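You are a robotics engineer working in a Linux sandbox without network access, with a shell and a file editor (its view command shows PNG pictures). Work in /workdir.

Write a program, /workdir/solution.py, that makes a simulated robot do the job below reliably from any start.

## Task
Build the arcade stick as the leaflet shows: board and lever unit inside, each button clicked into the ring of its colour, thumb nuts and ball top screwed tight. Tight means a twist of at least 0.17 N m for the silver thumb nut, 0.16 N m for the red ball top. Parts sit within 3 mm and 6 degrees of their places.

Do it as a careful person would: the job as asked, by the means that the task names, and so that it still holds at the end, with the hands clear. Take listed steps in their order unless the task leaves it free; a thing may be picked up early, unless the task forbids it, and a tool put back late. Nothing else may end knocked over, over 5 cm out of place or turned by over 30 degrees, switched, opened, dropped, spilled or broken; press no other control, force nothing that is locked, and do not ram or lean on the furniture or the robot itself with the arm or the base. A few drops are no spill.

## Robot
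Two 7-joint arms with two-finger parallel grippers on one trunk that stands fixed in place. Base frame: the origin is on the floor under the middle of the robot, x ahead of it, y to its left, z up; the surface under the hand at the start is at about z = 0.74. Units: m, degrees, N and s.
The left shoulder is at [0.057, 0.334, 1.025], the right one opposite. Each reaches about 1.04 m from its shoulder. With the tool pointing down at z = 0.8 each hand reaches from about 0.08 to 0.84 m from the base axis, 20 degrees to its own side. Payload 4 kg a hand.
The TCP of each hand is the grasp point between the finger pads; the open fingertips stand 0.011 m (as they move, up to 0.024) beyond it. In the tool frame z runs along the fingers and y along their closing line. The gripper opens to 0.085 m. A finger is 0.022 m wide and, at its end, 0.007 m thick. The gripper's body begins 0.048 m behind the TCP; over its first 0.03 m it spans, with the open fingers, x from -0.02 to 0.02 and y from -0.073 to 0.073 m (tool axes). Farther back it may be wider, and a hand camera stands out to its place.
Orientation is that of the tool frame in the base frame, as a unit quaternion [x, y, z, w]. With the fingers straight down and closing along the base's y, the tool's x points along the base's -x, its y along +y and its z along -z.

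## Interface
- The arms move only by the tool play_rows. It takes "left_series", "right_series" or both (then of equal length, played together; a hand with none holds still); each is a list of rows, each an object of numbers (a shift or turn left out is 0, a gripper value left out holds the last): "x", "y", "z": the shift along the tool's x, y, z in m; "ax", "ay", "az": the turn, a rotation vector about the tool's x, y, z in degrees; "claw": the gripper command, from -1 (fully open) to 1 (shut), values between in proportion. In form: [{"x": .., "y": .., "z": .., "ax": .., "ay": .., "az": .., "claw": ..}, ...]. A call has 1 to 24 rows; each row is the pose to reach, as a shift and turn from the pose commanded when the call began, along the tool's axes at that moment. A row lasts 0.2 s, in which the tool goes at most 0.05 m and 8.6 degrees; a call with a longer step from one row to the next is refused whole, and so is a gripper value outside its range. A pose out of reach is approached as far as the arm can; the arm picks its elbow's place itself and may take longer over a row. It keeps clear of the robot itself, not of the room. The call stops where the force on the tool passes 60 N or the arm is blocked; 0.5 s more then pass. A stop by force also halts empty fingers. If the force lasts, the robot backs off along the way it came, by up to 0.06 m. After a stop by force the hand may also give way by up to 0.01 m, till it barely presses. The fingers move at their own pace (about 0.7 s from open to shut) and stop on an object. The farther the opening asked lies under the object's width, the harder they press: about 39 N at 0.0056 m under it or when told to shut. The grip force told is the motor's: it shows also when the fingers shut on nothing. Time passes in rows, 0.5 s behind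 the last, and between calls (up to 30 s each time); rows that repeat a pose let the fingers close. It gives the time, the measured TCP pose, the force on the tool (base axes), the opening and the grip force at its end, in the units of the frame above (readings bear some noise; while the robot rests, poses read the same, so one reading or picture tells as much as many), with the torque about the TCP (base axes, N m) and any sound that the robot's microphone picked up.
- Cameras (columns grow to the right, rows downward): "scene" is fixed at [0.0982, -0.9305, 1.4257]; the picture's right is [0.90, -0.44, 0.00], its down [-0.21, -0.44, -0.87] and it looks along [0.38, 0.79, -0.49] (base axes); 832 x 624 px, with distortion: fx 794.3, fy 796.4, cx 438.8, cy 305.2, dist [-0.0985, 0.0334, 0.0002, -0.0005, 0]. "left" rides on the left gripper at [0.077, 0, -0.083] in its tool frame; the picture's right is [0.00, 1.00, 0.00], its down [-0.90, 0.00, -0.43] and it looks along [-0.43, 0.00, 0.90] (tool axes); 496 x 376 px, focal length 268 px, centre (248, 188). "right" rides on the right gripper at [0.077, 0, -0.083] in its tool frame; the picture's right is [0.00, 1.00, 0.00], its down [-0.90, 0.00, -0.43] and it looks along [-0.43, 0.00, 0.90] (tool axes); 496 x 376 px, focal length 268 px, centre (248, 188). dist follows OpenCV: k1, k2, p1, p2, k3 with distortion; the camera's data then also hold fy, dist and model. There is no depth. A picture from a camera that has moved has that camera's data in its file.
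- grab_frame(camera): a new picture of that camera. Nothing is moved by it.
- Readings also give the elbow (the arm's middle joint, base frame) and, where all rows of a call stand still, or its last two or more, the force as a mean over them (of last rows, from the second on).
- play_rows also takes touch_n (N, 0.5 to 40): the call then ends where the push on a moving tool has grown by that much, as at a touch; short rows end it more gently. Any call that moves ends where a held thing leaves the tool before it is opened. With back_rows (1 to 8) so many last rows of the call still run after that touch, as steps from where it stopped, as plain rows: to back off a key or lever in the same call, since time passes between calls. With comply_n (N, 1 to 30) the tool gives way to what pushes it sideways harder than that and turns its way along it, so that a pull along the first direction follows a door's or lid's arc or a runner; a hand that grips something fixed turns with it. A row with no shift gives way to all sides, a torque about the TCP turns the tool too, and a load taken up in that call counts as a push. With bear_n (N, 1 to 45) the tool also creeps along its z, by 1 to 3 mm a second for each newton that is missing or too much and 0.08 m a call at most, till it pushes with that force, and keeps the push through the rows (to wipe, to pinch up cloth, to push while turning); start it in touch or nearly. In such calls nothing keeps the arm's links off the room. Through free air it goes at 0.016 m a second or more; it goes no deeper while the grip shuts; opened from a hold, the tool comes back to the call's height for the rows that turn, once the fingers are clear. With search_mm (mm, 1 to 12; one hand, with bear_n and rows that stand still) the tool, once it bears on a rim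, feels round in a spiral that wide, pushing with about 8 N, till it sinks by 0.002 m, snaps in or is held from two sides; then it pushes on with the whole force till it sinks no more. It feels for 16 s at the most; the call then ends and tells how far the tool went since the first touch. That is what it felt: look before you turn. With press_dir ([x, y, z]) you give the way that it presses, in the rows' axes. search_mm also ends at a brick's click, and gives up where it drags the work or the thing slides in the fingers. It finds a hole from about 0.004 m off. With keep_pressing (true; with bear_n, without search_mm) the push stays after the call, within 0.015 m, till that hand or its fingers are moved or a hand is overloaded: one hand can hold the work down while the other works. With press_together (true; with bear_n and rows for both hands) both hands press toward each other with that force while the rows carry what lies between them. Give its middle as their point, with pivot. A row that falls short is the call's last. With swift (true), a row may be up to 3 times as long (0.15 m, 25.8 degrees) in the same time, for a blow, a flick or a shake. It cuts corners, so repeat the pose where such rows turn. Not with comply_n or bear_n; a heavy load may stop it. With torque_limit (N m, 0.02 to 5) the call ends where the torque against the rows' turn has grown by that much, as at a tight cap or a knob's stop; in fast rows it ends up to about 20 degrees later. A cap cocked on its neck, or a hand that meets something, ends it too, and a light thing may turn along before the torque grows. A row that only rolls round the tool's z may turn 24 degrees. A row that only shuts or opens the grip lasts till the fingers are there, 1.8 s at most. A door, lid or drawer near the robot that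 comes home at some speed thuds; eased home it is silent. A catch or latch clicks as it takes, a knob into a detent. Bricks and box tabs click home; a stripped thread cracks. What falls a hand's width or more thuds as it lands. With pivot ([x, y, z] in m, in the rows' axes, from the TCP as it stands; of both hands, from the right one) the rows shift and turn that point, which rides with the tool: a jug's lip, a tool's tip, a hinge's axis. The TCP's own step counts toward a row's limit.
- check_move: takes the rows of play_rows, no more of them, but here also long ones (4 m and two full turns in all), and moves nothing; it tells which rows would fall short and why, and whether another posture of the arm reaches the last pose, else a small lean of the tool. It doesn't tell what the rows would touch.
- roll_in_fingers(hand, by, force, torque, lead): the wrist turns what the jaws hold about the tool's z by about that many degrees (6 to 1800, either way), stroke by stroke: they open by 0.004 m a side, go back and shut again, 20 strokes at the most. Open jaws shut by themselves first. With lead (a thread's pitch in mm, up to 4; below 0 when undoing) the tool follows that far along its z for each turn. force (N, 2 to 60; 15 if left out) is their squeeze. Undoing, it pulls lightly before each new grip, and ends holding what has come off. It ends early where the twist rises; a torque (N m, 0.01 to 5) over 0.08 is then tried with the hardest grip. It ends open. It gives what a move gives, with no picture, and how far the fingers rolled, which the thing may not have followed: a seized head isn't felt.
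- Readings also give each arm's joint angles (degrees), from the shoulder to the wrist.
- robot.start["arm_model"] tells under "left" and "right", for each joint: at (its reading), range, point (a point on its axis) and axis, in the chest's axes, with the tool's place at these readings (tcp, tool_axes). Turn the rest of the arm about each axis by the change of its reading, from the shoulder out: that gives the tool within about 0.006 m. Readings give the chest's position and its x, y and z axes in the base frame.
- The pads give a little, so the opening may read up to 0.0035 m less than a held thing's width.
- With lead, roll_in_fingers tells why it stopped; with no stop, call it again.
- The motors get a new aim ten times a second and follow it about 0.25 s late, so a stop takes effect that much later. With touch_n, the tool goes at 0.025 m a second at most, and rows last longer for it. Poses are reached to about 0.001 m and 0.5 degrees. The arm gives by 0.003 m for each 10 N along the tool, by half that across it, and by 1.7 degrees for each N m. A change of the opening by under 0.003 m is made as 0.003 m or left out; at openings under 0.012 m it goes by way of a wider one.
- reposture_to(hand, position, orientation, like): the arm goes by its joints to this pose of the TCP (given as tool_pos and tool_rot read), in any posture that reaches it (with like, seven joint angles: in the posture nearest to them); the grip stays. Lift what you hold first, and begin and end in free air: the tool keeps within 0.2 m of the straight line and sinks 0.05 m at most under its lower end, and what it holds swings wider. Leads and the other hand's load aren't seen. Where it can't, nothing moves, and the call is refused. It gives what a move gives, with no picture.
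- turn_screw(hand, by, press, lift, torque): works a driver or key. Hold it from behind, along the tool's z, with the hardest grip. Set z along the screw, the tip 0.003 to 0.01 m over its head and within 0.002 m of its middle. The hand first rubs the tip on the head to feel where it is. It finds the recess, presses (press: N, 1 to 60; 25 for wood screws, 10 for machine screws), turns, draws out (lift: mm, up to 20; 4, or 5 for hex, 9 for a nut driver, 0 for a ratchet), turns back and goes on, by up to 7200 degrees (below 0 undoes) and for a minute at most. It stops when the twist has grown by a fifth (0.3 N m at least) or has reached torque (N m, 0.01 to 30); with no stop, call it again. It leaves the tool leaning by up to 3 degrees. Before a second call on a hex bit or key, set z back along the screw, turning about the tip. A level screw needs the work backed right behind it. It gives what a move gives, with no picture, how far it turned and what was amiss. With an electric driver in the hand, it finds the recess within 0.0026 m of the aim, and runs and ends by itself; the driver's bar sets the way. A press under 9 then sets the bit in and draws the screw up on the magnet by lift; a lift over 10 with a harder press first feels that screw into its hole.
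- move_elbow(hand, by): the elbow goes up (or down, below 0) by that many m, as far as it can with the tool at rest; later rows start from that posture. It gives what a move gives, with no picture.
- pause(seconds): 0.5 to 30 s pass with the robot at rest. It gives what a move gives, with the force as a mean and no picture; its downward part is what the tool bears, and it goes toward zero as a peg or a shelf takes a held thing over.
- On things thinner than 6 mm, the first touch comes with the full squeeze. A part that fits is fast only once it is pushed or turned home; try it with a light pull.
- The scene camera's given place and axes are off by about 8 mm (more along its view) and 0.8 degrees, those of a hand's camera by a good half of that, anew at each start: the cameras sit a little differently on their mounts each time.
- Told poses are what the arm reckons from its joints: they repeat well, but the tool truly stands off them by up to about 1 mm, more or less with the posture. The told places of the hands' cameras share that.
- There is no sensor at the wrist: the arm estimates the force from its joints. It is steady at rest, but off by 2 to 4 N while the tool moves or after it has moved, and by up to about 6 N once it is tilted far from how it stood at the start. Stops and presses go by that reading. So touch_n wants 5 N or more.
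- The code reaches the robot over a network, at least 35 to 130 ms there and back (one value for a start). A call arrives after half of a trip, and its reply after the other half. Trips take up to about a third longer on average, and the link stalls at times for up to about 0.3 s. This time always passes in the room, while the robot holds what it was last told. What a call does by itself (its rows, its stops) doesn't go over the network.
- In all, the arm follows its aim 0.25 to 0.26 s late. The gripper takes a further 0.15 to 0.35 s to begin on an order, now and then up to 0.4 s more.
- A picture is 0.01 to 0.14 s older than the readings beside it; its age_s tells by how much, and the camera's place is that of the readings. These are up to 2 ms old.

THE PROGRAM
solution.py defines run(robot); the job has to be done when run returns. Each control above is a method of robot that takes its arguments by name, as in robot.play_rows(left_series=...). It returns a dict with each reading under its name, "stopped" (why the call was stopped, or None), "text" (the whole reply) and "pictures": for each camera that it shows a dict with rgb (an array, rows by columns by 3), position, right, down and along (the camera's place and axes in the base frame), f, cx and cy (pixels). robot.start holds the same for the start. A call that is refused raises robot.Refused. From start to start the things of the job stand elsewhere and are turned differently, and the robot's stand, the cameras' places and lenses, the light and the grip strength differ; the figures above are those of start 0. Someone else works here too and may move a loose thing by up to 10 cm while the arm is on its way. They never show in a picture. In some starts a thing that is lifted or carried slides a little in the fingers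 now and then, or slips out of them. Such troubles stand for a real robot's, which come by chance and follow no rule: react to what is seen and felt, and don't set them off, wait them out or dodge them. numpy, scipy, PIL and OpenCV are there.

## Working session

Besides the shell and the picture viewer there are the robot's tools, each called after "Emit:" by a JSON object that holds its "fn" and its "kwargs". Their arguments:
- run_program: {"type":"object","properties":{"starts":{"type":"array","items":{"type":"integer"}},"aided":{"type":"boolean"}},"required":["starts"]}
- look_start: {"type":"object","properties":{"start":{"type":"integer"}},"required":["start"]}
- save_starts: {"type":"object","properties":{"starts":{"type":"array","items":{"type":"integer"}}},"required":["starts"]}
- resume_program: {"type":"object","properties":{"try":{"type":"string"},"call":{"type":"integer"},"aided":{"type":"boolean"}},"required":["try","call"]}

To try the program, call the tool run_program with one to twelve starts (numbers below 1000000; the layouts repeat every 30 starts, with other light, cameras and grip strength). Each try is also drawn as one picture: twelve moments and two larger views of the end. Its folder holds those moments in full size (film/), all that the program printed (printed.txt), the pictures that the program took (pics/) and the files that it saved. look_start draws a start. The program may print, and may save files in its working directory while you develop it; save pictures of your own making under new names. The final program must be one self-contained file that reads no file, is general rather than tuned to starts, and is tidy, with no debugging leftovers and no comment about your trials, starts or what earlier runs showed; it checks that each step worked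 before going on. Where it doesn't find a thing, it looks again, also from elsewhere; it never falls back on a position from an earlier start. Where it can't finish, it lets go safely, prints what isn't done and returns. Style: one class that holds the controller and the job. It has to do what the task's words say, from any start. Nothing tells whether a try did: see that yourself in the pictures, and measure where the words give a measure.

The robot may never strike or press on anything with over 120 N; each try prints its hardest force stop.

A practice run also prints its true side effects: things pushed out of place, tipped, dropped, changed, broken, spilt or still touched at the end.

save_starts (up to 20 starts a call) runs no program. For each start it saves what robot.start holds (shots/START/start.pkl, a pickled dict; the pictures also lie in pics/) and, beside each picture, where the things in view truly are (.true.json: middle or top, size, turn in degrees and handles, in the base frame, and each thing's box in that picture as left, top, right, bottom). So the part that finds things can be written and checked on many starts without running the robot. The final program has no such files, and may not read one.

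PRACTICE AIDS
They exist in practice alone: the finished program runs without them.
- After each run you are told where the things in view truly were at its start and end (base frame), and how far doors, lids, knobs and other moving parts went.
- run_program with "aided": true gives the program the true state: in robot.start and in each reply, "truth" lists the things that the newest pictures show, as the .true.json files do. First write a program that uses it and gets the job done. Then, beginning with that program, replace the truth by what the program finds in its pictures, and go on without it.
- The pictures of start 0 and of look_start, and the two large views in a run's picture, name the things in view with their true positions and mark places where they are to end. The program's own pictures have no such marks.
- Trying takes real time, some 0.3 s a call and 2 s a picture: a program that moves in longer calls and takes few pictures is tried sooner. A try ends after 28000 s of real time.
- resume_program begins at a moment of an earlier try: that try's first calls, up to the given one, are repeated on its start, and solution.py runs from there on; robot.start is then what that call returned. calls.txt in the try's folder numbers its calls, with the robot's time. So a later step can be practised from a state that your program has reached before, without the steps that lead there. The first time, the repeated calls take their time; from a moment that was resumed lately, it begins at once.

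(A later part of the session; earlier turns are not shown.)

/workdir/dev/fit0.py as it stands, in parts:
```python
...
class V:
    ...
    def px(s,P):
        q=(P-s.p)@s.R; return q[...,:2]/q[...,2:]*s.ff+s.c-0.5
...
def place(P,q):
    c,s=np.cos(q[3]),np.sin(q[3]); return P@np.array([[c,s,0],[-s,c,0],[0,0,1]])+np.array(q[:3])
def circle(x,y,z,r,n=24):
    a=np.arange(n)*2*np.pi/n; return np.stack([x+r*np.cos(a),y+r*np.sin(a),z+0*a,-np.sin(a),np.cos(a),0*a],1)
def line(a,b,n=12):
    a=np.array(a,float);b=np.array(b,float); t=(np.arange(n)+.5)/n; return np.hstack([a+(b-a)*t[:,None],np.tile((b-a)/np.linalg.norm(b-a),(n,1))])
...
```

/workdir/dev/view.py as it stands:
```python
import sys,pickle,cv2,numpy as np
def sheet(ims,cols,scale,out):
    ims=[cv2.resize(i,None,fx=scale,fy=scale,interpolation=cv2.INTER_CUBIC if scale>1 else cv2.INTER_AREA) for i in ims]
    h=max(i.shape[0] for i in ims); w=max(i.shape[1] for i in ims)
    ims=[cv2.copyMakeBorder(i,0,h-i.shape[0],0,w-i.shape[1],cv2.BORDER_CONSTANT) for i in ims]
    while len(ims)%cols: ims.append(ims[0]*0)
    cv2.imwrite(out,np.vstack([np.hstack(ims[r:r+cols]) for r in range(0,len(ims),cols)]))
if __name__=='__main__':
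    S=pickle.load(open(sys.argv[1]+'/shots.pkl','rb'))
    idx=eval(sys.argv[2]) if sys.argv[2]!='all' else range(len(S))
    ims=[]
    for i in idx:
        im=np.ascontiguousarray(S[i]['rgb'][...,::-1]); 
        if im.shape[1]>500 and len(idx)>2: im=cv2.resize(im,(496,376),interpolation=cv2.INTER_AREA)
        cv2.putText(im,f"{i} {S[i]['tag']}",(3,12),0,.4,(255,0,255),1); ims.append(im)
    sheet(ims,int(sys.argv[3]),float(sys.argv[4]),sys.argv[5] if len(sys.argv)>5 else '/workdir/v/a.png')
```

Emit:
{"fn": "run_program", "kwargs": {"starts": [31,32,33,34,35,38,41,44,48,52,54,56], "aided": true}}

```text
start 31: the program ran to its end; ended at 40 s after 29 calls; force stops 0; side effects: none; picture: runs/019_start31/film.png
truly, at the start (base frame, m): arcade stick case middle [0.573, 0.195, 0.774], turned -87.0 degrees; encoder board middle [0.405, 0.43, 0.745], turned -112.0 degrees; lever unit middle [0.401, 0.614, 0.78], turned -78.0 degrees; top panel middle [0.595, 0.535, 0.764], turned -82.0 degrees; shaft cover middle [0.417, 0.084, 0.754], turned -180.0 degrees; dust washer middle [0.658, -0.011, 0.754], turned -65.0 degrees; silver thumb nut middle [0.357, 0.33, 0.746], turned -93.0 degrees; silver thumb nut middle [0.418, 0.014, 0.746], turned 170.0 degrees; silver thumb nut middle [0.507, -0.001, 0.746], turned -102.0 degrees; silver thumb nut middle [0.549, -0.121, 0.746], turned 105.0 degrees; red arcade button middle [0.49, -0.186, 0.755], turned -172.0 degrees; yellow arcade button middle [0.551, -0.063, 0.755], turned 56.0 degrees; green arcade button middle [0.408, -0.224, 0.755], turned -134.0 degrees; blue arcade button middle [0.445, -0.06, 0.755], turned -5.0 degrees; red arcade button middle [0.609, -0.303, 0.755], turned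 112.0 degrees; yellow arcade button middle [0.59, 0.003, 0.755], turned 99.0 degrees
truly, at the end (base frame, m): arcade stick case middle [0.573, 0.195, 0.774], turned -87.0 degrees; encoder board middle [0.405, 0.43, 0.745], turned -112.0 degrees; lever unit middle [0.401, 0.614, 0.78], turned -78.0 degrees; top panel middle [0.595, 0.535, 0.764], turned -82.0 degrees; shaft cover middle [0.417, 0.084, 0.754], turned -180.0 degrees; dust washer middle [0.658, -0.011, 0.754], turned -65.0 degrees; silver thumb nut middle [0.357, 0.33, 0.746], turned -93.0 degrees; silver thumb nut middle [0.418, 0.014, 0.746], turned 170.0 degrees; silver thumb nut middle [0.507, -0.001, 0.746], turned -102.0 degrees; silver thumb nut middle [0.549, -0.121, 0.746], turned 105.0 degrees; red arcade button middle [0.49, -0.186, 0.755], turned -172.0 degrees; yellow arcade button middle [0.551, -0.063, 0.755], turned 56.0 degrees; green arcade button middle [0.408, -0.224, 0.755], turned -134.0 degrees; blue arcade button middle [0.445, -0.06, 0.755], turned -5.0 degrees; red arcade button middle [0.609, -0.303, 0.755], turned 112.0 degrees; yellow arcade button middle [0.59, 0.003, 0.755], turned 99.0 degrees

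start 32: the program ran to its end; ended at 43 s after 30 calls; force stops 0; side effects: none; picture: runs/019_start32/film.png
truly, at the start (base frame, m): arcade stick case middle [0.607, 0.258, 0.774], turned -84.0 degrees; encoder board middle [0.439, 0.497, 0.745], turned -83.0 degrees; lever unit middle [0.428, 0.663, 0.78], turned -25.0 degrees; top panel middle [0.621, 0.562, 0.764], turned -82.0 degrees; shaft cover middle [0.751, -0.064, 0.754], turned 119.0 degrees; dust washer middle [0.624, 0.068, 0.754], turned -73.0 degrees; silver thumb nut middle [0.408, 0.332, 0.746], turned -36.0 degrees; silver thumb nut middle [0.554, 0.042, 0.746], turned 68.0 degrees; silver thumb nut middle [0.741, 0.305, 0.746], turned -4.0 degrees; silver thumb nut middle [0.473, 0.216, 0.746], turned 138.0 degrees; red arcade button middle [0.595, -0.091, 0.755], turned 68.0 degrees; yellow arcade button middle [0.486, 0.031, 0.755], turned 132.0 degrees; green arcade button middle [0.427, 0.145, 0.755], turned -174.0 degrees; blue arcade button middle [0.605, -0.007, 0.755], turned -5.0 degrees; red arcade button middle [0.805, 0.044, 0.755], turned -61.0 degrees; yellow arcade button middle [0.548, -0.309, 0.755], turned 61.0 degrees
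truly, at the end (base frame, m): arcade stick case middle [0.607, 0.258, 0.774], turned -84.0 degrees; encoder board middle [0.439, 0.497, 0.745], turned -83.0 degrees; lever unit middle [0.428, 0.663, 0.78], turned -25.0 degrees; top panel middle [0.621, 0.562, 0.764], turned -82.0 degrees; silver thumb nut middle [0.408, 0.332, 0.746], turned -36.0 degrees; silver thumb nut middle [0.554, 0.042, 0.746], turned 68.0 degrees; silver thumb nut middle [0.741, 0.305, 0.746], turned -4.0 degrees; silver thumb nut middle [0.473, 0.216, 0.746], turned 138.0 degrees; red arcade button middle [0.595, -0.091, 0.755], turned 68.0 degrees; yellow arcade button middle [0.486, 0.031, 0.755], turned 132.0 degrees; green arcade button middle [0.427, 0.145, 0.755], turned -174.0 degrees; blue arcade button middle [0.605, -0.007, 0.755], turned -5.0 degrees; yellow arcade button middle [0.548, -0.309, 0.755], turned 61.0 degrees; green arcade button middle [0.523, -0.186, 0.755], turned -118.0 degrees; blue arcade button middle [0.461, 0.091, 0.755], turned -125.0 degrees; red ball top middle [0.691, -0.193, 0.756], turned -12.0 degrees

start 33: the program ran to its end; ended at 40 s after 29 calls; force stops 0; side effects: none; picture: runs/019_start33/film.png
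truly, at the start (base frame, m): arcade stick case middle [0.68, 0.147, 0.774], turned -99.0 degrees; encoder board middle [0.645, 0.35, 0.745], turned 5.0 degrees; lever unit middle [0.615, 0.727, 0.78], turned 26.0 degrees; top panel middle [0.694, 0.474, 0.764], turned -111.0 degrees; shaft cover middle [0.435, -0.091, 0.754], turned 98.0 degrees; dust washer middle [0.714, -0.065, 0.754], turned -106.0 degrees; silver thumb nut middle [0.653, -0.077, 0.746], turned -34.0 degrees; silver thumb nut middle [0.549, 0.259, 0.746], turned -17.0 degrees; silver thumb nut middle [0.426, -0.014, 0.746], turned -105.0 degrees; silver thumb nut middle [0.535, 0.084, 0.746], turned -113.0 degrees; red arcade button middle [0.475, -0.155, 0.755], turned -81.0 degrees; yellow arcade button middle [0.795, -0.182, 0.755], turned -117.0 degrees; green arcade button middle [0.486, 0.16, 0.755], turned -168.0 degrees; blue arcade button middle [0.518, -0.27, 0.755], turned -76.0 degrees; red arcade button middle [0.446, 0.092, 0.755], turned 155.0 degrees; yellow arcade button middle [0.49, -0.054, 0.755], turned 49.0 degrees
truly, at the end (base frame, m): arcade stick case middle [0.68, 0.147, 0.774], turned -99.0 degrees; encoder board middle [0.645, 0.35, 0.745], turned 5.0 degrees; lever unit middle [0.615, 0.727, 0.78], turned 26.0 degrees; top panel middle [0.694, 0.474, 0.764], turned -111.0 degrees; shaft cover middle [0.435, -0.091, 0.754], turned 98.0 degrees; dust washer middle [0.714, -0.065, 0.754], turned -106.0 degrees; silver thumb nut middle [0.653, -0.077, 0.746], turned -34.0 degrees; silver thumb nut middle [0.549, 0.259, 0.746], turned -17.0 degrees; silver thumb nut middle [0.426, -0.014, 0.746], turned -105.0 degrees; silver thumb nut middle [0.535, 0.084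, 0.746], turned -113.0 degrees; red arcade button middle [0.475, -0.155, 0.755], turned -81.0 degrees; yellow arcade button middle [0.795, -0.182, 0.755], turned -117.0 degrees; green arcade button middle [0.486, 0.16, 0.755], turned -168.0 degrees; blue arcade button middle [0.518, -0.27, 0.755], turned -76.0 degrees; red arcade button middle [0.446, 0.092, 0.755], turned 155.0 degrees; yellow arcade button middle [0.49, -0.054, 0.755], turned 49.0 degrees

start 34: the program ran to its end; ended at 38 s after 29 calls; force stops 0; side effects: none; picture: runs/019_start34/film.png
truly, at the start (base frame, m): arcade stick case middle [0.588, 0.114, 0.774], turned 90.0 degrees; encoder board middle [0.451, 0.378, 0.745], turned 64.0 degrees; lever unit middle [0.482, 0.512, 0.78], turned -168.0 degrees; top panel middle [0.639, 0.464, 0.764], turned -100.0 degrees; shaft cover middle [0.51, -0.075, 0.754], turned -151.0 degrees; dust washer middle [0.648, -0.14, 0.754], turned -70.0 degrees; silver thumb nut middle [0.606, 0.355, 0.746], turned 121.0 degrees; silver thumb nut middle [0.411, 0.1, 0.746], turned 82.0 degrees; silver thumb nut middle [0.75, 0.246, 0.746], turned 146.0 degrees; silver thumb nut middle [0.441, -0.084, 0.746], turned -170.0 degrees; red arcade button middle [0.431, -0.159, 0.755], turned -80.0 degrees; yellow arcade button middle [0.414, -0.016, 0.755], turned -107.0 degrees; green arcade button middle [0.482, -0.263, 0.755], turned -18.0 degrees; blue arcade button middle [0.406, -0.239, 0.755], turned 62.0 degrees; red arcade button middle [0.792, -0.264, 0.755], turned -74.0 degrees; yellow arcade button middle [0.574, -0.088, 0.755], turned -138.0 degrees
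truly, at the end (base frame, m): arcade stick case middle [0.588, 0.114, 0.774], turned 90.0 degrees; encoder board middle [0.451, 0.378, 0.745], turned 64.0 degrees; lever unit middle [0.482, 0.512, 0.78], turned -168.0 degrees; top panel middle [0.639, 0.464, 0.764], turned -100.0 degrees; shaft cover middle [0.51, -0.075, 0.754], turned -151.0 degrees; dust washer middle [0.648, -0.14, 0.754], turned -70.0 degrees; silver thumb nut middle [0.606, 0.355, 0.746], turned 121.0 degrees; silver thumb nut middle [0.411, 0.1, 0.746], turned 82.0 degrees; silver thumb nut middle [0.75, 0.246, 0.746], turned 146.0 degrees; silver thumb nut middle [0.441, -0.084, 0.746], turned -170.0 degrees; red arcade button middle [0.431, -0.159, 0.755], turned -80.0 degrees; yellow arcade button middle [0.414, -0.016, 0.755], turned -107.0 degrees; green arcade button middle [0.482, -0.263, 0.755], turned -18.0 degrees; blue arcade button middle [0.406, -0.239, 0.755], turned 62.0 degrees; red arcade button middle [0.792, -0.264, 0.755], turned -74.0 degrees; yellow arcade button middle [0.574, -0.088, 0.755], turned -138.0 degrees

start 35: the program ran to its end; ended at 38 s after 29 calls; force stops 0; side effects: none; picture: runs/019_start35/film.png
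truly, at the start (base frame, m): arcade stick case middle [0.696, 0.186, 0.774], turned -95.0 degrees; encoder board middle [0.55, 0.423, 0.745], turned 86.0 degrees; lever unit middle [0.514, 0.548, 0.78], turned 174.0 degrees; top panel middle [0.713, 0.529, 0.764], turned -91.0 degrees; shaft cover middle [0.87, -0.095, 0.754], turned -147.0 degrees; dust washer middle [0.804, -0.024, 0.754], turned -117.0 degrees; silver thumb nut middle [0.554, 0.208, 0.746], turned 20.0 degrees; silver thumb nut middle [0.554, 0.259, 0.746], turned -83.0 degrees; silver thumb nut middle [0.527, 0.319, 0.746], turned -113.0 degrees; silver thumb nut middle [0.475, 0.276, 0.746], turned -148.0 degrees; red arcade button middle [0.466, -0.136, 0.755], turned -94.0 degrees; yellow arcade button middle [0.505, -0.029, 0.755], turned -93.0 degrees; green arcade button middle [0.492, -0.262, 0.755], turned 57.0 degrees; blue arcade button middle [0.697, -0.153, 0.755], turned 2.0 degrees; red arcade button middle [0.707, -0.039, 0.755], turned -162.0 degrees; yellow arcade button middle [0.531, -0.118, 0.755], turned 151.0 degrees
truly, at the end (base frame, m): arcade stick case middle [0.696, 0.186, 0.774], turned -95.0 degrees; encoder board middle [0.55, 0.423, 0.745], turned 86.0 degrees; lever unit middle [0.514, 0.548, 0.78], turned 174.0 degrees; top panel middle [0.713, 0.529, 0.764], turned -91.0 degrees; shaft cover middle [0.87, -0.095, 0.754], turned -147.0 degrees; dust washer middle [0.804, -0.024, 0.754], turned -117.0 degrees; silver thumb nut middle [0.554, 0.208, 0.746], turned 20.0 degrees; silver thumb nut middle [0.554, 0.259, 0.746], turned -83.0 degrees; silver thumb nut middle [0.527, 0.319, 0.746], turned -113.0 degrees; silver thumb nut middle [0.475, 0.276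, 0.746], turned -148.0 degrees; red arcade button middle [0.466, -0.136, 0.755], turned -94.0 degrees; yellow arcade button middle [0.505, -0.029, 0.755], turned -93.0 degrees; green arcade button middle [0.492, -0.262, 0.755], turned 57.0 degrees; blue arcade button middle [0.697, -0.153, 0.755], turned 2.0 degrees; red arcade button middle [0.707, -0.039, 0.755], turned -162.0 degrees; yellow arcade button middle [0.531, -0.118, 0.755], turned 151.0 degrees

start 38: the program ran to its end; ended at 38 s after 29 calls; force stops 0; side effects: none; picture: runs/019_start38/film.png
truly, at the start (base frame, m): arcade stick case middle [0.649, 0.235, 0.774], turned -89.0 degrees; encoder board middle [0.461, 0.467, 0.745], turned 74.0 degrees; lever unit middle [0.472, 0.589, 0.78], turned 2.0 degrees; top panel middle [0.659, 0.563, 0.764], turned -94.0 degrees; shaft cover middle [0.719, -0.017, 0.754], turned -93.0 degrees; dust washer middle [0.576, 0.041, 0.754], turned -97.0 degrees; silver thumb nut middle [0.488, 0.257, 0.746], turned 121.0 degrees; silver thumb nut middle [0.489, 0.317, 0.746], turned 8.0 degrees; silver thumb nut middle [0.496, 0.054, 0.746], turned 178.0 degrees; silver thumb nut middle [0.521, -0.138, 0.746], turned -133.0 degrees; red arcade button middle [0.433, 0.296, 0.755], turned 158.0 degrees; yellow arcade button middle [0.746, -0.163, 0.755], turned 170.0 degrees; green arcade button middle [0.558, -0.078, 0.755], turned 168.0 degrees; blue arcade button middle [0.462, -0.087, 0.755], turned 106.0 degrees; red arcade button middle [0.446, 0.04, 0.755], turned -173.0 degrees; yellow arcade button middle [0.516, -0.285, 0.755], turned 61.0 degrees
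truly, at the end (base frame, m): arcade stick case middle [0.649, 0.235, 0.774], turned -89.0 degrees; encoder board middle [0.461, 0.467, 0.745], turned 74.0 degrees; lever unit middle [0.472, 0.589, 0.78], turned 2.0 degrees; top panel middle [0.659, 0.563, 0.764], turned -94.0 degrees; shaft cover middle [0.719, -0.017, 0.754], turned -93.0 degrees; dust washer middle [0.576, 0.041, 0.754], turned -97.0 degrees; silver thumb nut middle [0.488, 0.257, 0.746], turned 121.0 degrees; silver thumb nut middle [0.489, 0.317, 0.746], turned 8.0 degrees; silver thumb nut middle [0.496, 0.054, 0.746], turned 178.0 degrees; silver thumb nut middle [0.521, -0.138, 0.746], turned -133.0 degrees; red arcade button middle [0.433, 0.296, 0.755], turned 158.0 degrees; yellow arcade button middle [0.746, -0.163, 0.755], turned 170.0 degrees; green arcade button middle [0.558, -0.078, 0.755], turned 168.0 degrees; blue arcade button middle [0.462, -0.087, 0.755], turned 106.0 degrees; red arcade button middle [0.446, 0.04, 0.755], turned -173.0 degrees; yellow arcade button middle [0.516, -0.285, 0.755], turned 61.0 degrees

start 41: the program ran to its end; ended at 38 s after 29 calls; force stops 0; side effects: none; picture: runs/019_start41/film.png
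truly, at the start (base frame, m): arcade stick case middle [0.614, 0.283, 0.774], turned -86.0 degrees; encoder board middle [0.443, 0.481, 0.745], turned 35.0 degrees; lever unit middle [0.397, 0.751, 0.78], turned 19.0 degrees; top panel middle [0.611, 0.667, 0.764], turned -82.0 degrees; shaft cover middle [0.504, -0.167, 0.754], turned 150.0 degrees; dust washer middle [0.653, 0.09, 0.754], turned -97.0 degrees; silver thumb nut middle [0.41, 0.249, 0.746], turned -120.0 degrees; silver thumb nut middle [0.564, 0.469, 0.746], turned -141.0 degrees; silver thumb nut middle [0.573, 0.095, 0.746], turned 164.0 degrees; silver thumb nut middle [0.693, 0.019, 0.746], turned -3.0 degrees; red arcade button middle [0.42, 0.018, 0.755], turned 137.0 degrees; yellow arcade button middle [0.664, -0.151, 0.755], turned -24.0 degrees; green arcade button middle [0.477, -0.088, 0.755], turned 58.0 degrees; blue arcade button middle [0.507, 0.085, 0.755], turned -48.0 degrees; red arcade button middle [0.616, -0.027, 0.755], turned -70.0 degrees; yellow arcade button middle [0.485, -0.227, 0.755], turned 127.0 degrees
truly, at the end (base frame, m): arcade stick case middle [0.614, 0.283, 0.774], turned -86.0 degrees; encoder board middle [0.443, 0.481, 0.745], turned 35.0 degrees; lever unit middle [0.397, 0.751, 0.78], turned 19.0 degrees; top panel middle [0.611, 0.667, 0.764], turned -82.0 degrees; shaft cover middle [0.504, -0.167, 0.754], turned 150.0 degrees; silver thumb nut middle [0.41, 0.249, 0.746], turned -120.0 degrees; silver thumb nut middle [0.564, 0.469, 0.746], turned -141.0 degrees; silver thumb nut middle [0.693, 0.019, 0.746], turned -3.0 degrees; red arcade button middle [0.42, 0.018, 0.755], turned 137.0 degrees; yellow arcade button middle [0.664, -0.151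, 0.755], turned -24.0 degrees; green arcade button middle [0.477, -0.088, 0.755], turned 58.0 degrees; blue arcade button middle [0.507, 0.085, 0.755], turned -48.0 degrees; red arcade button middle [0.616, -0.027, 0.755], turned -70.0 degrees; yellow arcade button middle [0.485, -0.227, 0.755], turned 127.0 degrees; green arcade button middle [0.761, -0.017, 0.755], turned -22.0 degrees; blue arcade button middle [0.55, -0.103, 0.755], turned 24.0 degrees

start 44: the program ran to its end; ended at 38 s after 29 calls; force stops 0; side effects: none; picture: runs/019_start44/film.png
truly, at the start (base frame, m): arcade stick case middle [0.629, 0.122, 0.774], turned -93.0 degrees; encoder board middle [0.611, 0.322, 0.745], turned -162.0 degrees; lever unit middle [0.488, 0.565, 0.78], turned -9.0 degrees; top panel middle [0.663, 0.465, 0.764], turned -88.0 degrees; shaft cover middle [0.522, -0.342, 0.754], turned -6.0 degrees; dust washer middle [0.726, -0.08, 0.754], turned -100.0 degrees; silver thumb nut middle [0.461, 0.319, 0.746], turned -61.0 degrees; silver thumb nut middle [0.439, -0.02, 0.746], turned 14.0 degrees; silver thumb nut middle [0.496, 0.384, 0.746], turned -160.0 degrees; silver thumb nut middle [0.48, 0.16, 0.746], turned 165.0 degrees; red arcade button middle [0.428, -0.134, 0.755], turned -100.0 degrees; yellow arcade button middle [0.519, -0.156, 0.755], turned -78.0 degrees; green arcade button middle [0.495, -0.296, 0.755], turned 18.0 degrees; blue arcade button middle [0.614, -0.342, 0.755], turned 45.0 degrees; red arcade button middle [0.454, 0.046, 0.755], turned -25.0 degrees; yellow arcade button middle [0.629, -0.205, 0.755], turned 36.0 degrees
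truly, at the end (base frame, m): arcade stick case middle [0.629, 0.122, 0.774], turned -93.0 degrees; encoder board middle [0.611, 0.322, 0.745], turned -162.0 degrees; lever unit middle [0.488, 0.565, 0.78], turned -9.0 degrees; top panel middle [0.663, 0.465, 0.764], turned -88.0 degrees; shaft cover middle [0.522, -0.342, 0.754], turned -6.0 degrees; silver thumb nut middle [0.461, 0.319, 0.746], turned -61.0 degrees; silver thumb nut middle [0.439, -0.02, 0.746], turned 14.0 degrees; silver thumb nut middle [0.496, 0.384, 0.746], turned -160.0 degrees; silver thumb nut middle [0.48, 0.16, 0.746], turned 165.0 degrees; red arcade button middle [0.428, -0.134, 0.755], turned -100.0 degrees; yellow arcade button middle [0.519, -0.156, 0.755], turned -78.0 degrees; green arcade button middle [0.495, -0.296, 0.755], turned 18.0 degrees; blue arcade button middle [0.614, -0.342, 0.755], turned 45.0 degrees; red arcade button middle [0.454, 0.046, 0.755], turned -25.0 degrees; yellow arcade button middle [0.629, -0.205, 0.755], turned 36.0 degrees; green arcade button middle [0.792, -0.166, 0.755], turned 66.0 degrees

start 48: the program ran to its end; ended at 38 s after 29 calls; force stops 0; side effects: none; picture: runs/019_start48/film.png
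truly, at the start (base frame, m): arcade stick case middle [0.569, 0.323, 0.774], turned -88.0 degrees; encoder board middle [0.411, 0.652, 0.745], turned 175.0 degrees; lever unit middle [0.383, 0.746, 0.78], turned -157.0 degrees; top panel middle [0.588, 0.63, 0.764], turned -88.0 degrees; shaft cover middle [0.431, -0.135, 0.754], turned 48.0 degrees; dust washer middle [0.713, 0.123, 0.754], turned -64.0 degrees; silver thumb nut middle [0.385, 0.406, 0.746], turned 63.0 degrees; silver thumb nut middle [0.411, 0.488, 0.746], turned 129.0 degrees; silver thumb nut middle [0.571, 0.107, 0.746], turned -148.0 degrees; silver thumb nut middle [0.459, 0.057, 0.746], turned 31.0 degrees; red arcade button middle [0.423, 0.211, 0.755], turned -12.0 degrees; yellow arcade button middle [0.694, -0.013, 0.755], turned 99.0 degrees; green arcade button middle [0.637, -0.021, 0.755], turned 100.0 degrees; blue arcade button middle [0.518, -0.103, 0.755], turned -161.0 degrees; red arcade button middle [0.436, 0.149, 0.755], turned -102.0 degrees; yellow arcade button middle [0.679, -0.09, 0.755], turned -87.0 degrees
truly, at the end (base frame, m): arcade stick case middle [0.569, 0.323, 0.774], turned -88.0 degrees; encoder board middle [0.411, 0.652, 0.745], turned 175.0 degrees; lever unit middle [0.383, 0.746, 0.78], turned -157.0 degrees; top panel middle [0.588, 0.63, 0.764], turned -88.0 degrees; shaft cover middle [0.431, -0.135, 0.754], turned 48.0 degrees; dust washer middle [0.713, 0.123, 0.754], turned -64.0 degrees; silver thumb nut middle [0.385, 0.406, 0.746], turned 63.0 degrees; silver thumb nut middle [0.411, 0.488, 0.746], turned 129.0 degrees; silver thumb nut middle [0.459, 0.057, 0.746], turned 31.0 degrees; red arcade button middle [0.423, 0.211, 0.755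], turned -12.0 degrees; yellow arcade button middle [0.694, -0.013, 0.755], turned 99.0 degrees; green arcade button middle [0.637, -0.021, 0.755], turned 100.0 degrees; blue arcade button middle [0.518, -0.103, 0.755], turned -161.0 degrees; red arcade button middle [0.436, 0.149, 0.755], turned -102.0 degrees; yellow arcade button middle [0.679, -0.09, 0.755], turned -87.0 degrees; green arcade button middle [0.395, 0.084, 0.755], turned 169.0 degrees

start 52: the program ran to its end; ended at 38 s after 29 calls; force stops 0; side effects: none; picture: runs/019_start52/film.png
truly, at the start (base frame, m): arcade stick case middle [0.676, 0.164, 0.774], turned -88.0 degrees; encoder board middle [0.659, 0.379, 0.745], turned 14.0 degrees; lever unit middle [0.533, 0.638, 0.78], turned -154.0 degrees; top panel middle [0.723, 0.501, 0.764], turned -92.0 degrees; shaft cover middle [0.48, 0.08, 0.754], turned -117.0 degrees; dust washer middle [0.717, -0.03, 0.754], turned -96.0 degrees; silver thumb nut middle [0.514, 0.387, 0.746], turned 128.0 degrees; silver thumb nut middle [0.416, 0.044, 0.746], turned 124.0 degrees; silver thumb nut middle [0.499, 0.151, 0.746], turned 133.0 degrees; silver thumb nut middle [0.485, 0.218, 0.746], turned 99.0 degrees; red arcade button middle [0.413, -0.241, 0.755], turned -7.0 degrees; yellow arcade button middle [0.557, -0.268, 0.755], turned 143.0 degrees; green arcade button middle [0.51, -0.041, 0.755], turned 39.0 degrees; blue arcade button middle [0.43, -0.138, 0.755], turned -148.0 degrees; red arcade button middle [0.563, -0.116, 0.755], turned 122.0 degrees; yellow arcade button middle [0.573, -0.021, 0.755], turned 1.0 degrees
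truly, at the end (base frame, m): arcade stick case middle [0.676, 0.164, 0.774], turned -88.0 degrees; encoder board middle [0.659, 0.379, 0.745], turned 14.0 degrees; lever unit middle [0.533, 0.638, 0.78], turned -154.0 degrees; top panel middle [0.723, 0.501, 0.764], turned -92.0 degrees; shaft cover middle [0.48, 0.08, 0.754], turned -117.0 degrees; silver thumb nut middle [0.514, 0.387, 0.746], turned 128.0 degrees; silver thumb nut middle [0.416, 0.044, 0.746], turned 124.0 degrees; silver thumb nut middle [0.499, 0.151, 0.746], turned 133.0 degrees; silver thumb nut middle [0.485, 0.218, 0.746], turned 99.0 degrees; red arcade button middle [0.413, -0.241, 0.755], turned -7.0 degrees; yellow arcade button middle [0.557, -0.268, 0.755], turned 143.0 degrees; green arcade button middle [0.51, -0.041, 0.755], turned 39.0 degrees; blue arcade button middle [0.43, -0.138, 0.755], turned -148.0 degrees; red arcade button middle [0.563, -0.116, 0.755], turned 122.0 degrees; yellow arcade button middle [0.573, -0.021, 0.755], turned 1.0 degrees; green arcade button middle [0.481, 0.032, 0.755], turned -125.0 degrees

start 54: the program ran to its end; ended at 43 s after 30 calls; force stops 0; side effects: none; picture: runs/019_start54/film.png
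truly, at the start (base frame, m): arcade stick case middle [0.627, 0.09, 0.774], turned -90.0 degrees; encoder board middle [0.459, 0.307, 0.745], turned -106.0 degrees; lever unit middle [0.49, 0.526, 0.78], turned -43.0 degrees; top panel middle [0.668, 0.432, 0.764], turned -91.0 degrees; shaft cover middle [0.748, -0.119, 0.754], turned 61.0 degrees; dust washer middle [0.669, -0.153, 0.754], turned -99.0 degrees; silver thumb nut middle [0.537, 0.34, 0.746], turned -37.0 degrees; silver thumb nut middle [0.764, 0.05, 0.746], turned 84.0 degrees; silver thumb nut middle [0.441, 0.204, 0.746], turned 149.0 degrees; silver thumb nut middle [0.431, -0.232, 0.746], turned 168.0 degrees; red arcade button middle [0.489, -0.069, 0.755], turned -147.0 degrees; yellow arcade button middle [0.499, -0.158, 0.755], turned 44.0 degrees; green arcade button middle [0.483, -0.356, 0.755], turned -147.0 degrees; blue arcade button middle [0.735, -0.249, 0.755], turned -22.0 degrees; red arcade button middle [0.583, -0.115, 0.755], turned 133.0 degrees; yellow arcade button middle [0.484, -0.235, 0.755], turned -177.0 degrees
truly, at the end (base frame, m): arcade stick case middle [0.627, 0.09, 0.774], turned -90.0 degrees; encoder board middle [0.459, 0.307, 0.745], turned -106.0 degrees; lever unit middle [0.49, 0.526, 0.78], turned -43.0 degrees; top panel middle [0.668, 0.432, 0.764], turned -91.0 degrees; shaft cover middle [0.748, -0.119, 0.754], turned 61.0 degrees; dust washer middle [0.669, -0.153, 0.754], turned -99.0 degrees; silver thumb nut middle [0.537, 0.34, 0.746], turned -37.0 degrees; silver thumb nut middle [0.441, 0.204, 0.746], turned 149.0 degrees; silver thumb nut middle [0.431, -0.232, 0.746], turned 168.0 degrees; red arcade button middle [0.489, -0.069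, 0.755], turned -147.0 degrees; yellow arcade button middle [0.499, -0.158, 0.755], turned 44.0 degrees; green arcade button middle [0.483, -0.356, 0.755], turned -147.0 degrees; blue arcade button middle [0.735, -0.249, 0.755], turned -22.0 degrees; red arcade button middle [0.583, -0.115, 0.755], turned 133.0 degrees; yellow arcade button middle [0.484, -0.235, 0.755], turned -177.0 degrees; green arcade button middle [0.555, -0.345, 0.755], turned 138.0 degrees

start 56: the program ran to its end; ended at 40 s after 29 calls; force stops 0; side effects: none; picture: runs/019_start56/film.png
truly, at the start (base frame, m): arcade stick case middle [0.625, 0.144, 0.774], turned -90.0 degrees; encoder board middle [0.448, 0.4, 0.745], turned -37.0 degrees; lever unit middle [0.45, 0.597, 0.78], turned -177.0 degrees; top panel middle [0.616, 0.476, 0.764], turned -81.0 degrees; shaft cover middle [0.717, -0.156, 0.754], turned 67.0 degrees; dust washer middle [0.776, -0.079, 0.754], turned -57.0 degrees; silver thumb nut middle [0.622, -0.113, 0.746], turned 12.0 degrees; silver thumb nut middle [0.446, 0.144, 0.746], turned 108.0 degrees; silver thumb nut middle [0.409, 0.224, 0.746], turned -58.0 degrees; silver thumb nut middle [0.476, 0.096, 0.746], turned 2.0 degrees; red arcade button middle [0.526, -0.261, 0.755], turned 155.0 degrees; yellow arcade button middle [0.692, -0.088, 0.755], turned -174.0 degrees; green arcade button middle [0.721, -0.205, 0.755], turned -99.0 degrees; blue arcade button middle [0.566, -0.34, 0.755], turned 40.0 degrees; red arcade button middle [0.513, -0.126, 0.755], turned -105.0 degrees; yellow arcade button middle [0.476, 0.038, 0.755], turned 130.0 degrees
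truly, at the end (base frame, m): arcade stick case middle [0.625, 0.144, 0.774], turned -90.0 degrees; encoder board middle [0.448, 0.4, 0.745], turned -37.0 degrees; lever unit middle [0.45, 0.597, 0.78], turned -177.0 degrees; top panel middle [0.616, 0.476, 0.764], turned -81.0 degrees; shaft cover middle [0.717, -0.156, 0.754], turned 67.0 degrees; dust washer middle [0.776, -0.079, 0.754], turned -57.0 degrees; silver thumb nut middle [0.622, -0.113, 0.746], turned 12.0 degrees; silver thumb nut middle [0.446, 0.144, 0.746], turned 108.0 degrees; silver thumb nut middle [0.409, 0.224, 0.746], turned -58.0 degrees; silver thumb nut middle [0.476, 0.096, 0.746], turned 2.0 degrees; red arcade button middle [0.526, -0.261, 0.755], turned 155.0 degrees; yellow arcade button middle [0.692, -0.088, 0.755], turned -174.0 degrees; green arcade button middle [0.721, -0.205, 0.755], turned -99.0 degrees; blue arcade button middle [0.566, -0.34, 0.755], turned 40.0 degrees; red arcade button middle [0.513, -0.126, 0.755], turned -105.0 degrees; yellow arcade button middle [0.476, 0.038, 0.755], turned 130.0 degrees
```

```bash
cd /workdir
python - <<'EOF'
import sys,glob,pickle; sys.path.insert(0,'dev')
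import view,numpy as np
ims=[]
for d in sorted(glob.glob('runs/019_*')):
    S=pickle.load(open(d+'/shots.pkl','rb')); ims.append(np.ascontiguousarray(S[1]['rgb'][...,::-1]))
view.sheet(ims,4,1,'v/a.png')
EOF
```

```text
(no output)
```

View /workdir/v/a.png

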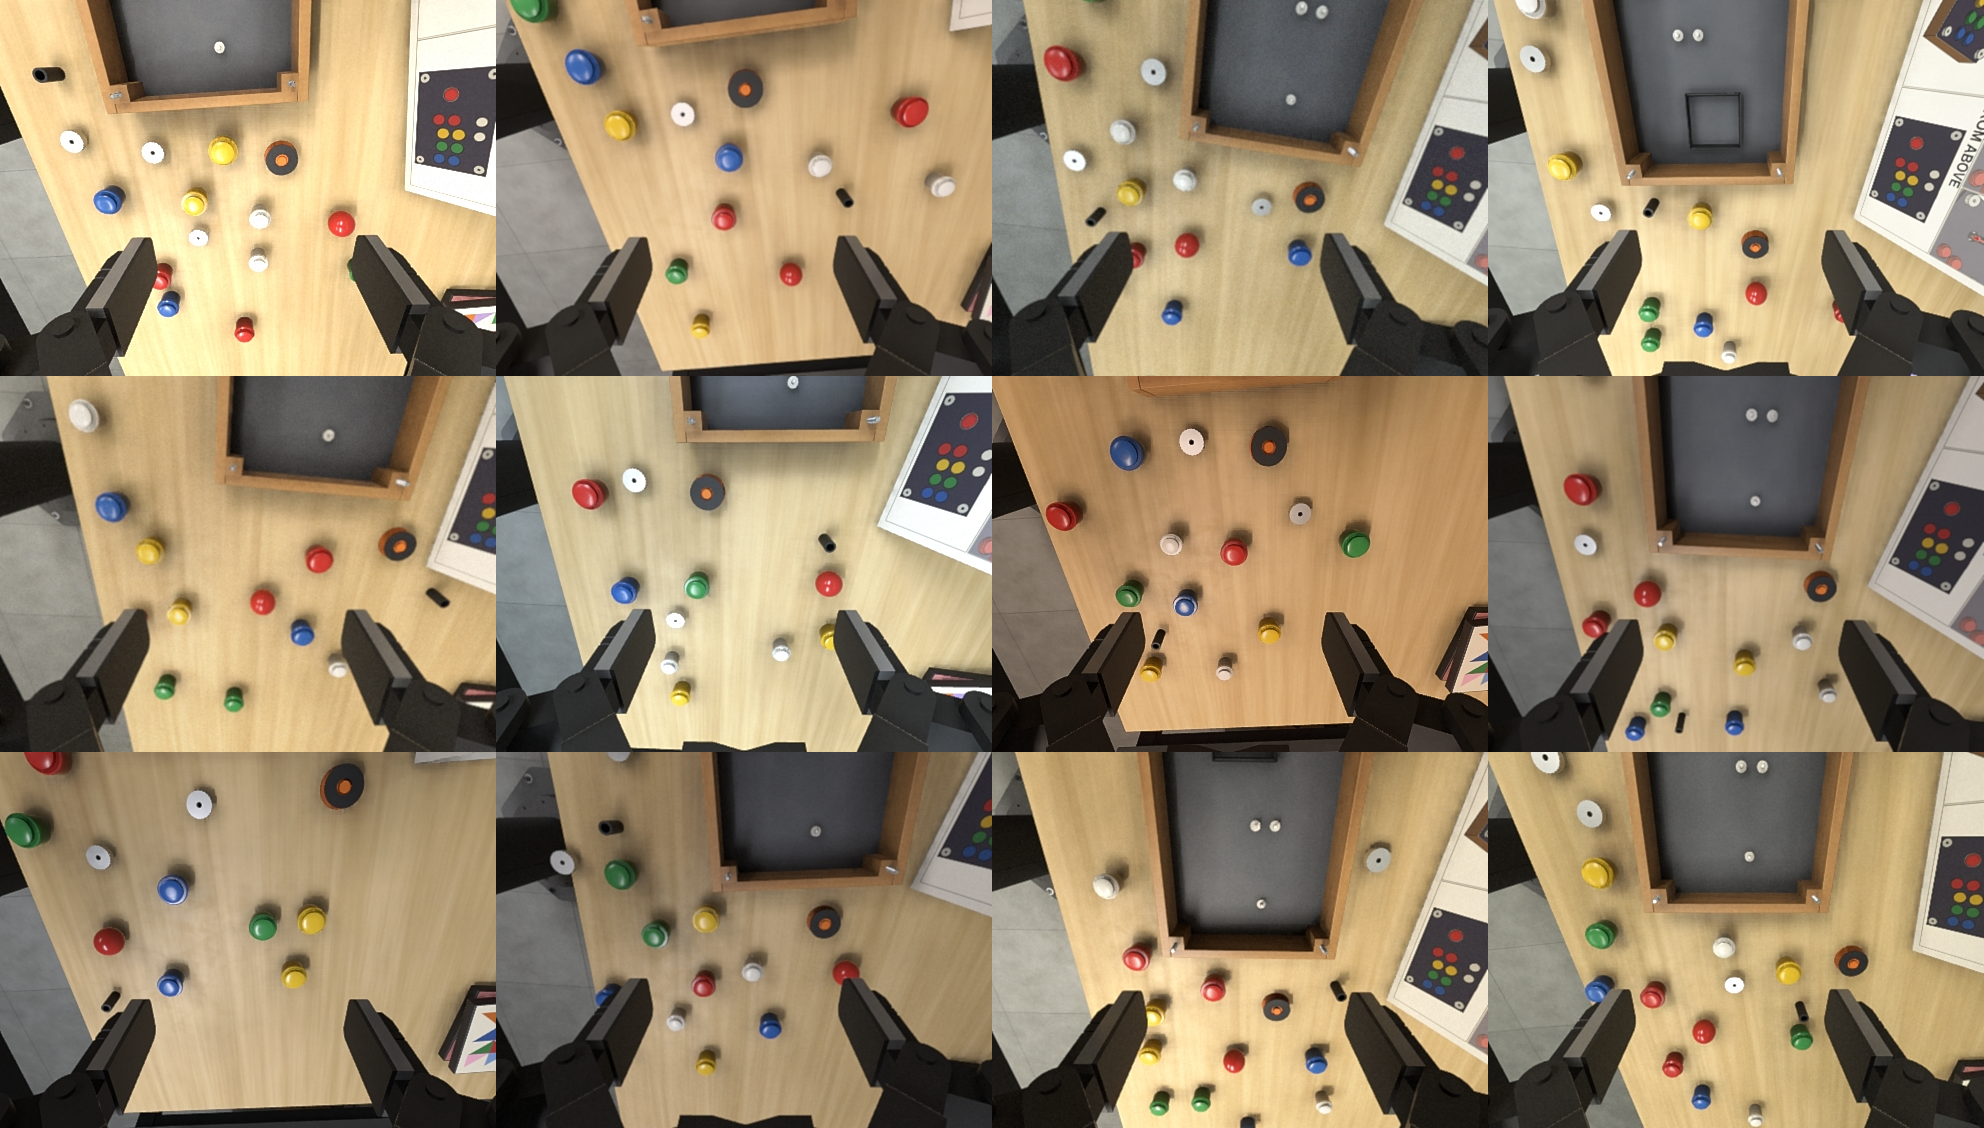

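```bash
cd /workdir && cat > dev/c1.py <<'EOF'
import sys,glob; sys.path.insert(0,'dev')
from fit0 import *; import view, collections
np.set_printoptions(linewidth=200,suppress=True,precision=2)
def feat(rgb):
    L=np.log(cv2.GaussianBlur(rgb.astype(np.float32),(0,0),.8)+4); return np.stack([L[...,0]-L[...,1],L[...,1]-L[...,2],L.max(2)],-1)
D=collections.defaultdict(list)
HOLES=np.array([(-8,6),(-8,-33),(31,20),(31,-19),(70,20),(70,-19),(109,16),(109,-23),(-8,68),(31,68)])*1e-3
for d in sorted(glob.glob('runs/019_*')):
    S=pickle.load(open(d+'/shots.pkl','rb')); T={}
    for s in S:
        for t in s['st']['truth']: T[(t['name'],*t['centre'])]=t
    for cam in('left','right'):
        Q=[s for s in S if s['cam']==cam]; F=np.concatenate([feat(s['rgb'])[s['rgb'].max(2)<250] for s in Q if s['tag']=='survey'])
        m=(F[:,0]+F[:,1]>.25)&(F[:,0]+F[:,1]<.9)&(F[:,2]>4.6); tab=np.median(F[m],0); D['_tab'].append(tab[None])
        for s in Q:
            v=V(s); f=feat(s['rgb'])-tab
            m=(abs(f[...,0])<.1)&(abs(f[...,1])<.15)&(f[...,2]>-.5); D['_tabview'].append(np.median(f[m],0)[None])
            def add(k,P,t,z=.74):
                uv=v.px(place(P[:,:3],[*t['centre'][:2],z,np.radians(t['yaw'])])).round().astype(int)
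                if uv.min()<10 or uv[:,0].max()>485 or uv[:,1].max()>215: return
                D[k].append(np.median(f[uv[:,1],uv[:,0]],0)[None])
            for t in T.values():
                n=t['name']
                if 'button' in n: add(n,circle(0,0,.028,.006),t); add('table',circle(0,0,0,.032),t)
                if 'ball' in n: add(n,circle(0,0,.016,.008),t)
                if 'nut' in n: add(n,circle(0,0,.0127,.007),t)
                if 'cover' in n: add(n,circle(0,0,.016,.002),t)
                if 'washer' in n: add(n,circle(0,0,.015,.013),t); add('spool',circle(0,0,.018,.002),t)
                if 'lever' in n: add(n,circle(0,0,.041,.017),t)
                if 'board' in n: add(n,circle(.03,0,.002,.006),t); add('wstrip',line((-.02,.0185,.01),(.02,.0185,.01)),t); add('gstrip',line((-.02,-.0185,.01),(.02,-.0185,.01)),t)
                if 'case' in n:
                    add('floor',circle(.04,-.02,.01,.02),t)
                    for x in(-.135,.135): add('rim',line((x,-.08,.052),(x,.08,.052)),t)
                if 'panel' in n:
                    add('panel',circle(-.078,-.008,.027,.025),t); add('panel',circle(.09,.06,.027,.015),t)
                    for i,h in enumerate(HOLES): add('ring%d'%(i//2),circle(*h,.027,.017 if i<8 else .014),t)
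for k in sorted(D):
    A=np.concatenate(D[k]); print(f'{k[:18]:18s}{len(A):4d}',*[np.percentile(A[:,i],[2,15,50,85,98]) for i in range(3)])
EOF
python dev/c1.py
```

```text
_tab                24 [0.09 0.12 0.14 0.18 0.22] [0.23 0.25 0.29 0.36 0.38] [5.12 5.21 5.34 5.4  5.43]
_tabview           168 [-0.02 -0.01 -0.    0.    0.  ] [-0.03 -0.02 -0.01  0.    0.01] [-0.08 -0.04  0.02  0.07  0.16]
blue arcade button  25 [-0.68 -0.65 -0.58 -0.46 -0.39] [-0.84 -0.82 -0.78 -0.71 -0.67] [-0.46 -0.34 -0.13 -0.05  0.04]
dust washer         32 [-0.14 -0.13 -0.12 -0.08 -0.04] [-0.3  -0.29 -0.28 -0.24 -0.19] [-1.52 -1.36 -1.19 -0.93 -0.83]
encoder board       26 [-0.84 -0.64 -0.46 -0.33 -0.06] [-0.89 -0.22 -0.07  0.03  0.14] [-2.42 -0.98 -0.65 -0.42 -0.09]
floor               20 [-0.16 -0.15 -0.15 -0.14 -0.14] [-0.35 -0.35 -0.33 -0.31 -0.31] [-0.91 -0.73 -0.63 -0.53 -0.48]
green arcade butto  29 [-0.87 -0.83 -0.77 -0.56 -0.47] [0.03 0.11 0.25 0.29 0.31] [-0.69 -0.49 -0.32 -0.15 -0.08]
gstrip              19 [-0.97 -0.8  -0.57 -0.12 -0.1 ] [-0.59 -0.19  0.06  0.2   0.41] [-1.3  -1.05 -0.19 -0.06  0.01]
lever unit          13 [-0.14 -0.14 -0.13 -0.12 -0.11] [-0.35 -0.31 -0.29 -0.25 -0.23] [-0.51 -0.21  0.08  0.22  0.37]
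panel               60 [-0.14 -0.12 -0.09  0.06  0.13] [-1.   -0.88 -0.68 -0.53 -0.36] [-1.23 -1.11 -0.9  -0.68 -0.01]
red arcade button   53 [0.48 0.65 0.9  1.02 1.08] [-0.26 -0.24 -0.21 -0.17 -0.15] [-0.21 -0.11 -0.01  0.05  0.18]
rim                 40 [0.02 0.11 0.12 0.15 0.17] [-0.04  0.02  0.1   0.13  0.15] [-0.7  -0.38 -0.16 -0.07 -0.03]
ring0               78 [0.09 0.16 0.59 0.96 1.08] [-0.5  -0.34 -0.27 -0.19 -0.11] [-0.93 -0.78 -0.47 -0.13  0.07]
ring1               80 [-0.04 -0.01  0.02  0.04  0.13] [0.04 0.23 0.43 0.68 0.82] [-0.95 -0.71 -0.3   0.06  0.17]
ring2               73 [-0.83 -0.7  -0.47 -0.21  0.02] [-0.13 -0.02  0.12  0.25  0.29] [-0.99 -0.82 -0.59 -0.37 -0.25]
ring3               63 [-0.65 -0.58 -0.29 -0.02  0.02] [-0.9  -0.86 -0.76 -0.56 -0.42] [-0.97 -0.78 -0.47 -0.21  0.05]
ring4               73 [-0.14 -0.13 -0.12 -0.07 -0.04] [-0.47 -0.34 -0.28 -0.26 -0.24] [-1.23 -1.07 -0.83  0.09  0.17]
shaft cover         32 [-0.13 -0.11 -0.03  0.03  0.05] [-0.3  -0.27 -0.12  0.02  0.04] [-2.7  -1.73 -1.4  -1.14 -0.78]
silver thumb nut    92 [-0.15 -0.14 -0.13 -0.12 -0.08] [-0.71 -0.31 -0.28 -0.25 -0.23] [-0.34 -0.18  0.1   0.2   0.34]
spool               39 [-0.04  0.36  0.39  0.44  0.47] [-0.23  0.22  0.34  0.47  0.49] [-1.01 -0.5  -0.03  0.12  0.21]
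table              137 [-0.03 -0.01 -0.    0.01  0.02] [-0.06 -0.04 -0.02  0.01  0.03] [-0.21 -0.12 -0.03  0.05  0.19]
wstrip              20 [-0.34 -0.21 -0.14 -0.09  0.02] [-0.81 -0.38 -0.28 -0.23 -0.15] [-1.45 -0.59  0.09  0.16  0.2 ]
yellow arcade butt  62 [-0.11 -0.04  0.02  0.04  0.06] [0.28 0.44 0.74 0.9  0.94] [-0.15  0.03  0.11  0.17  0.23]
```

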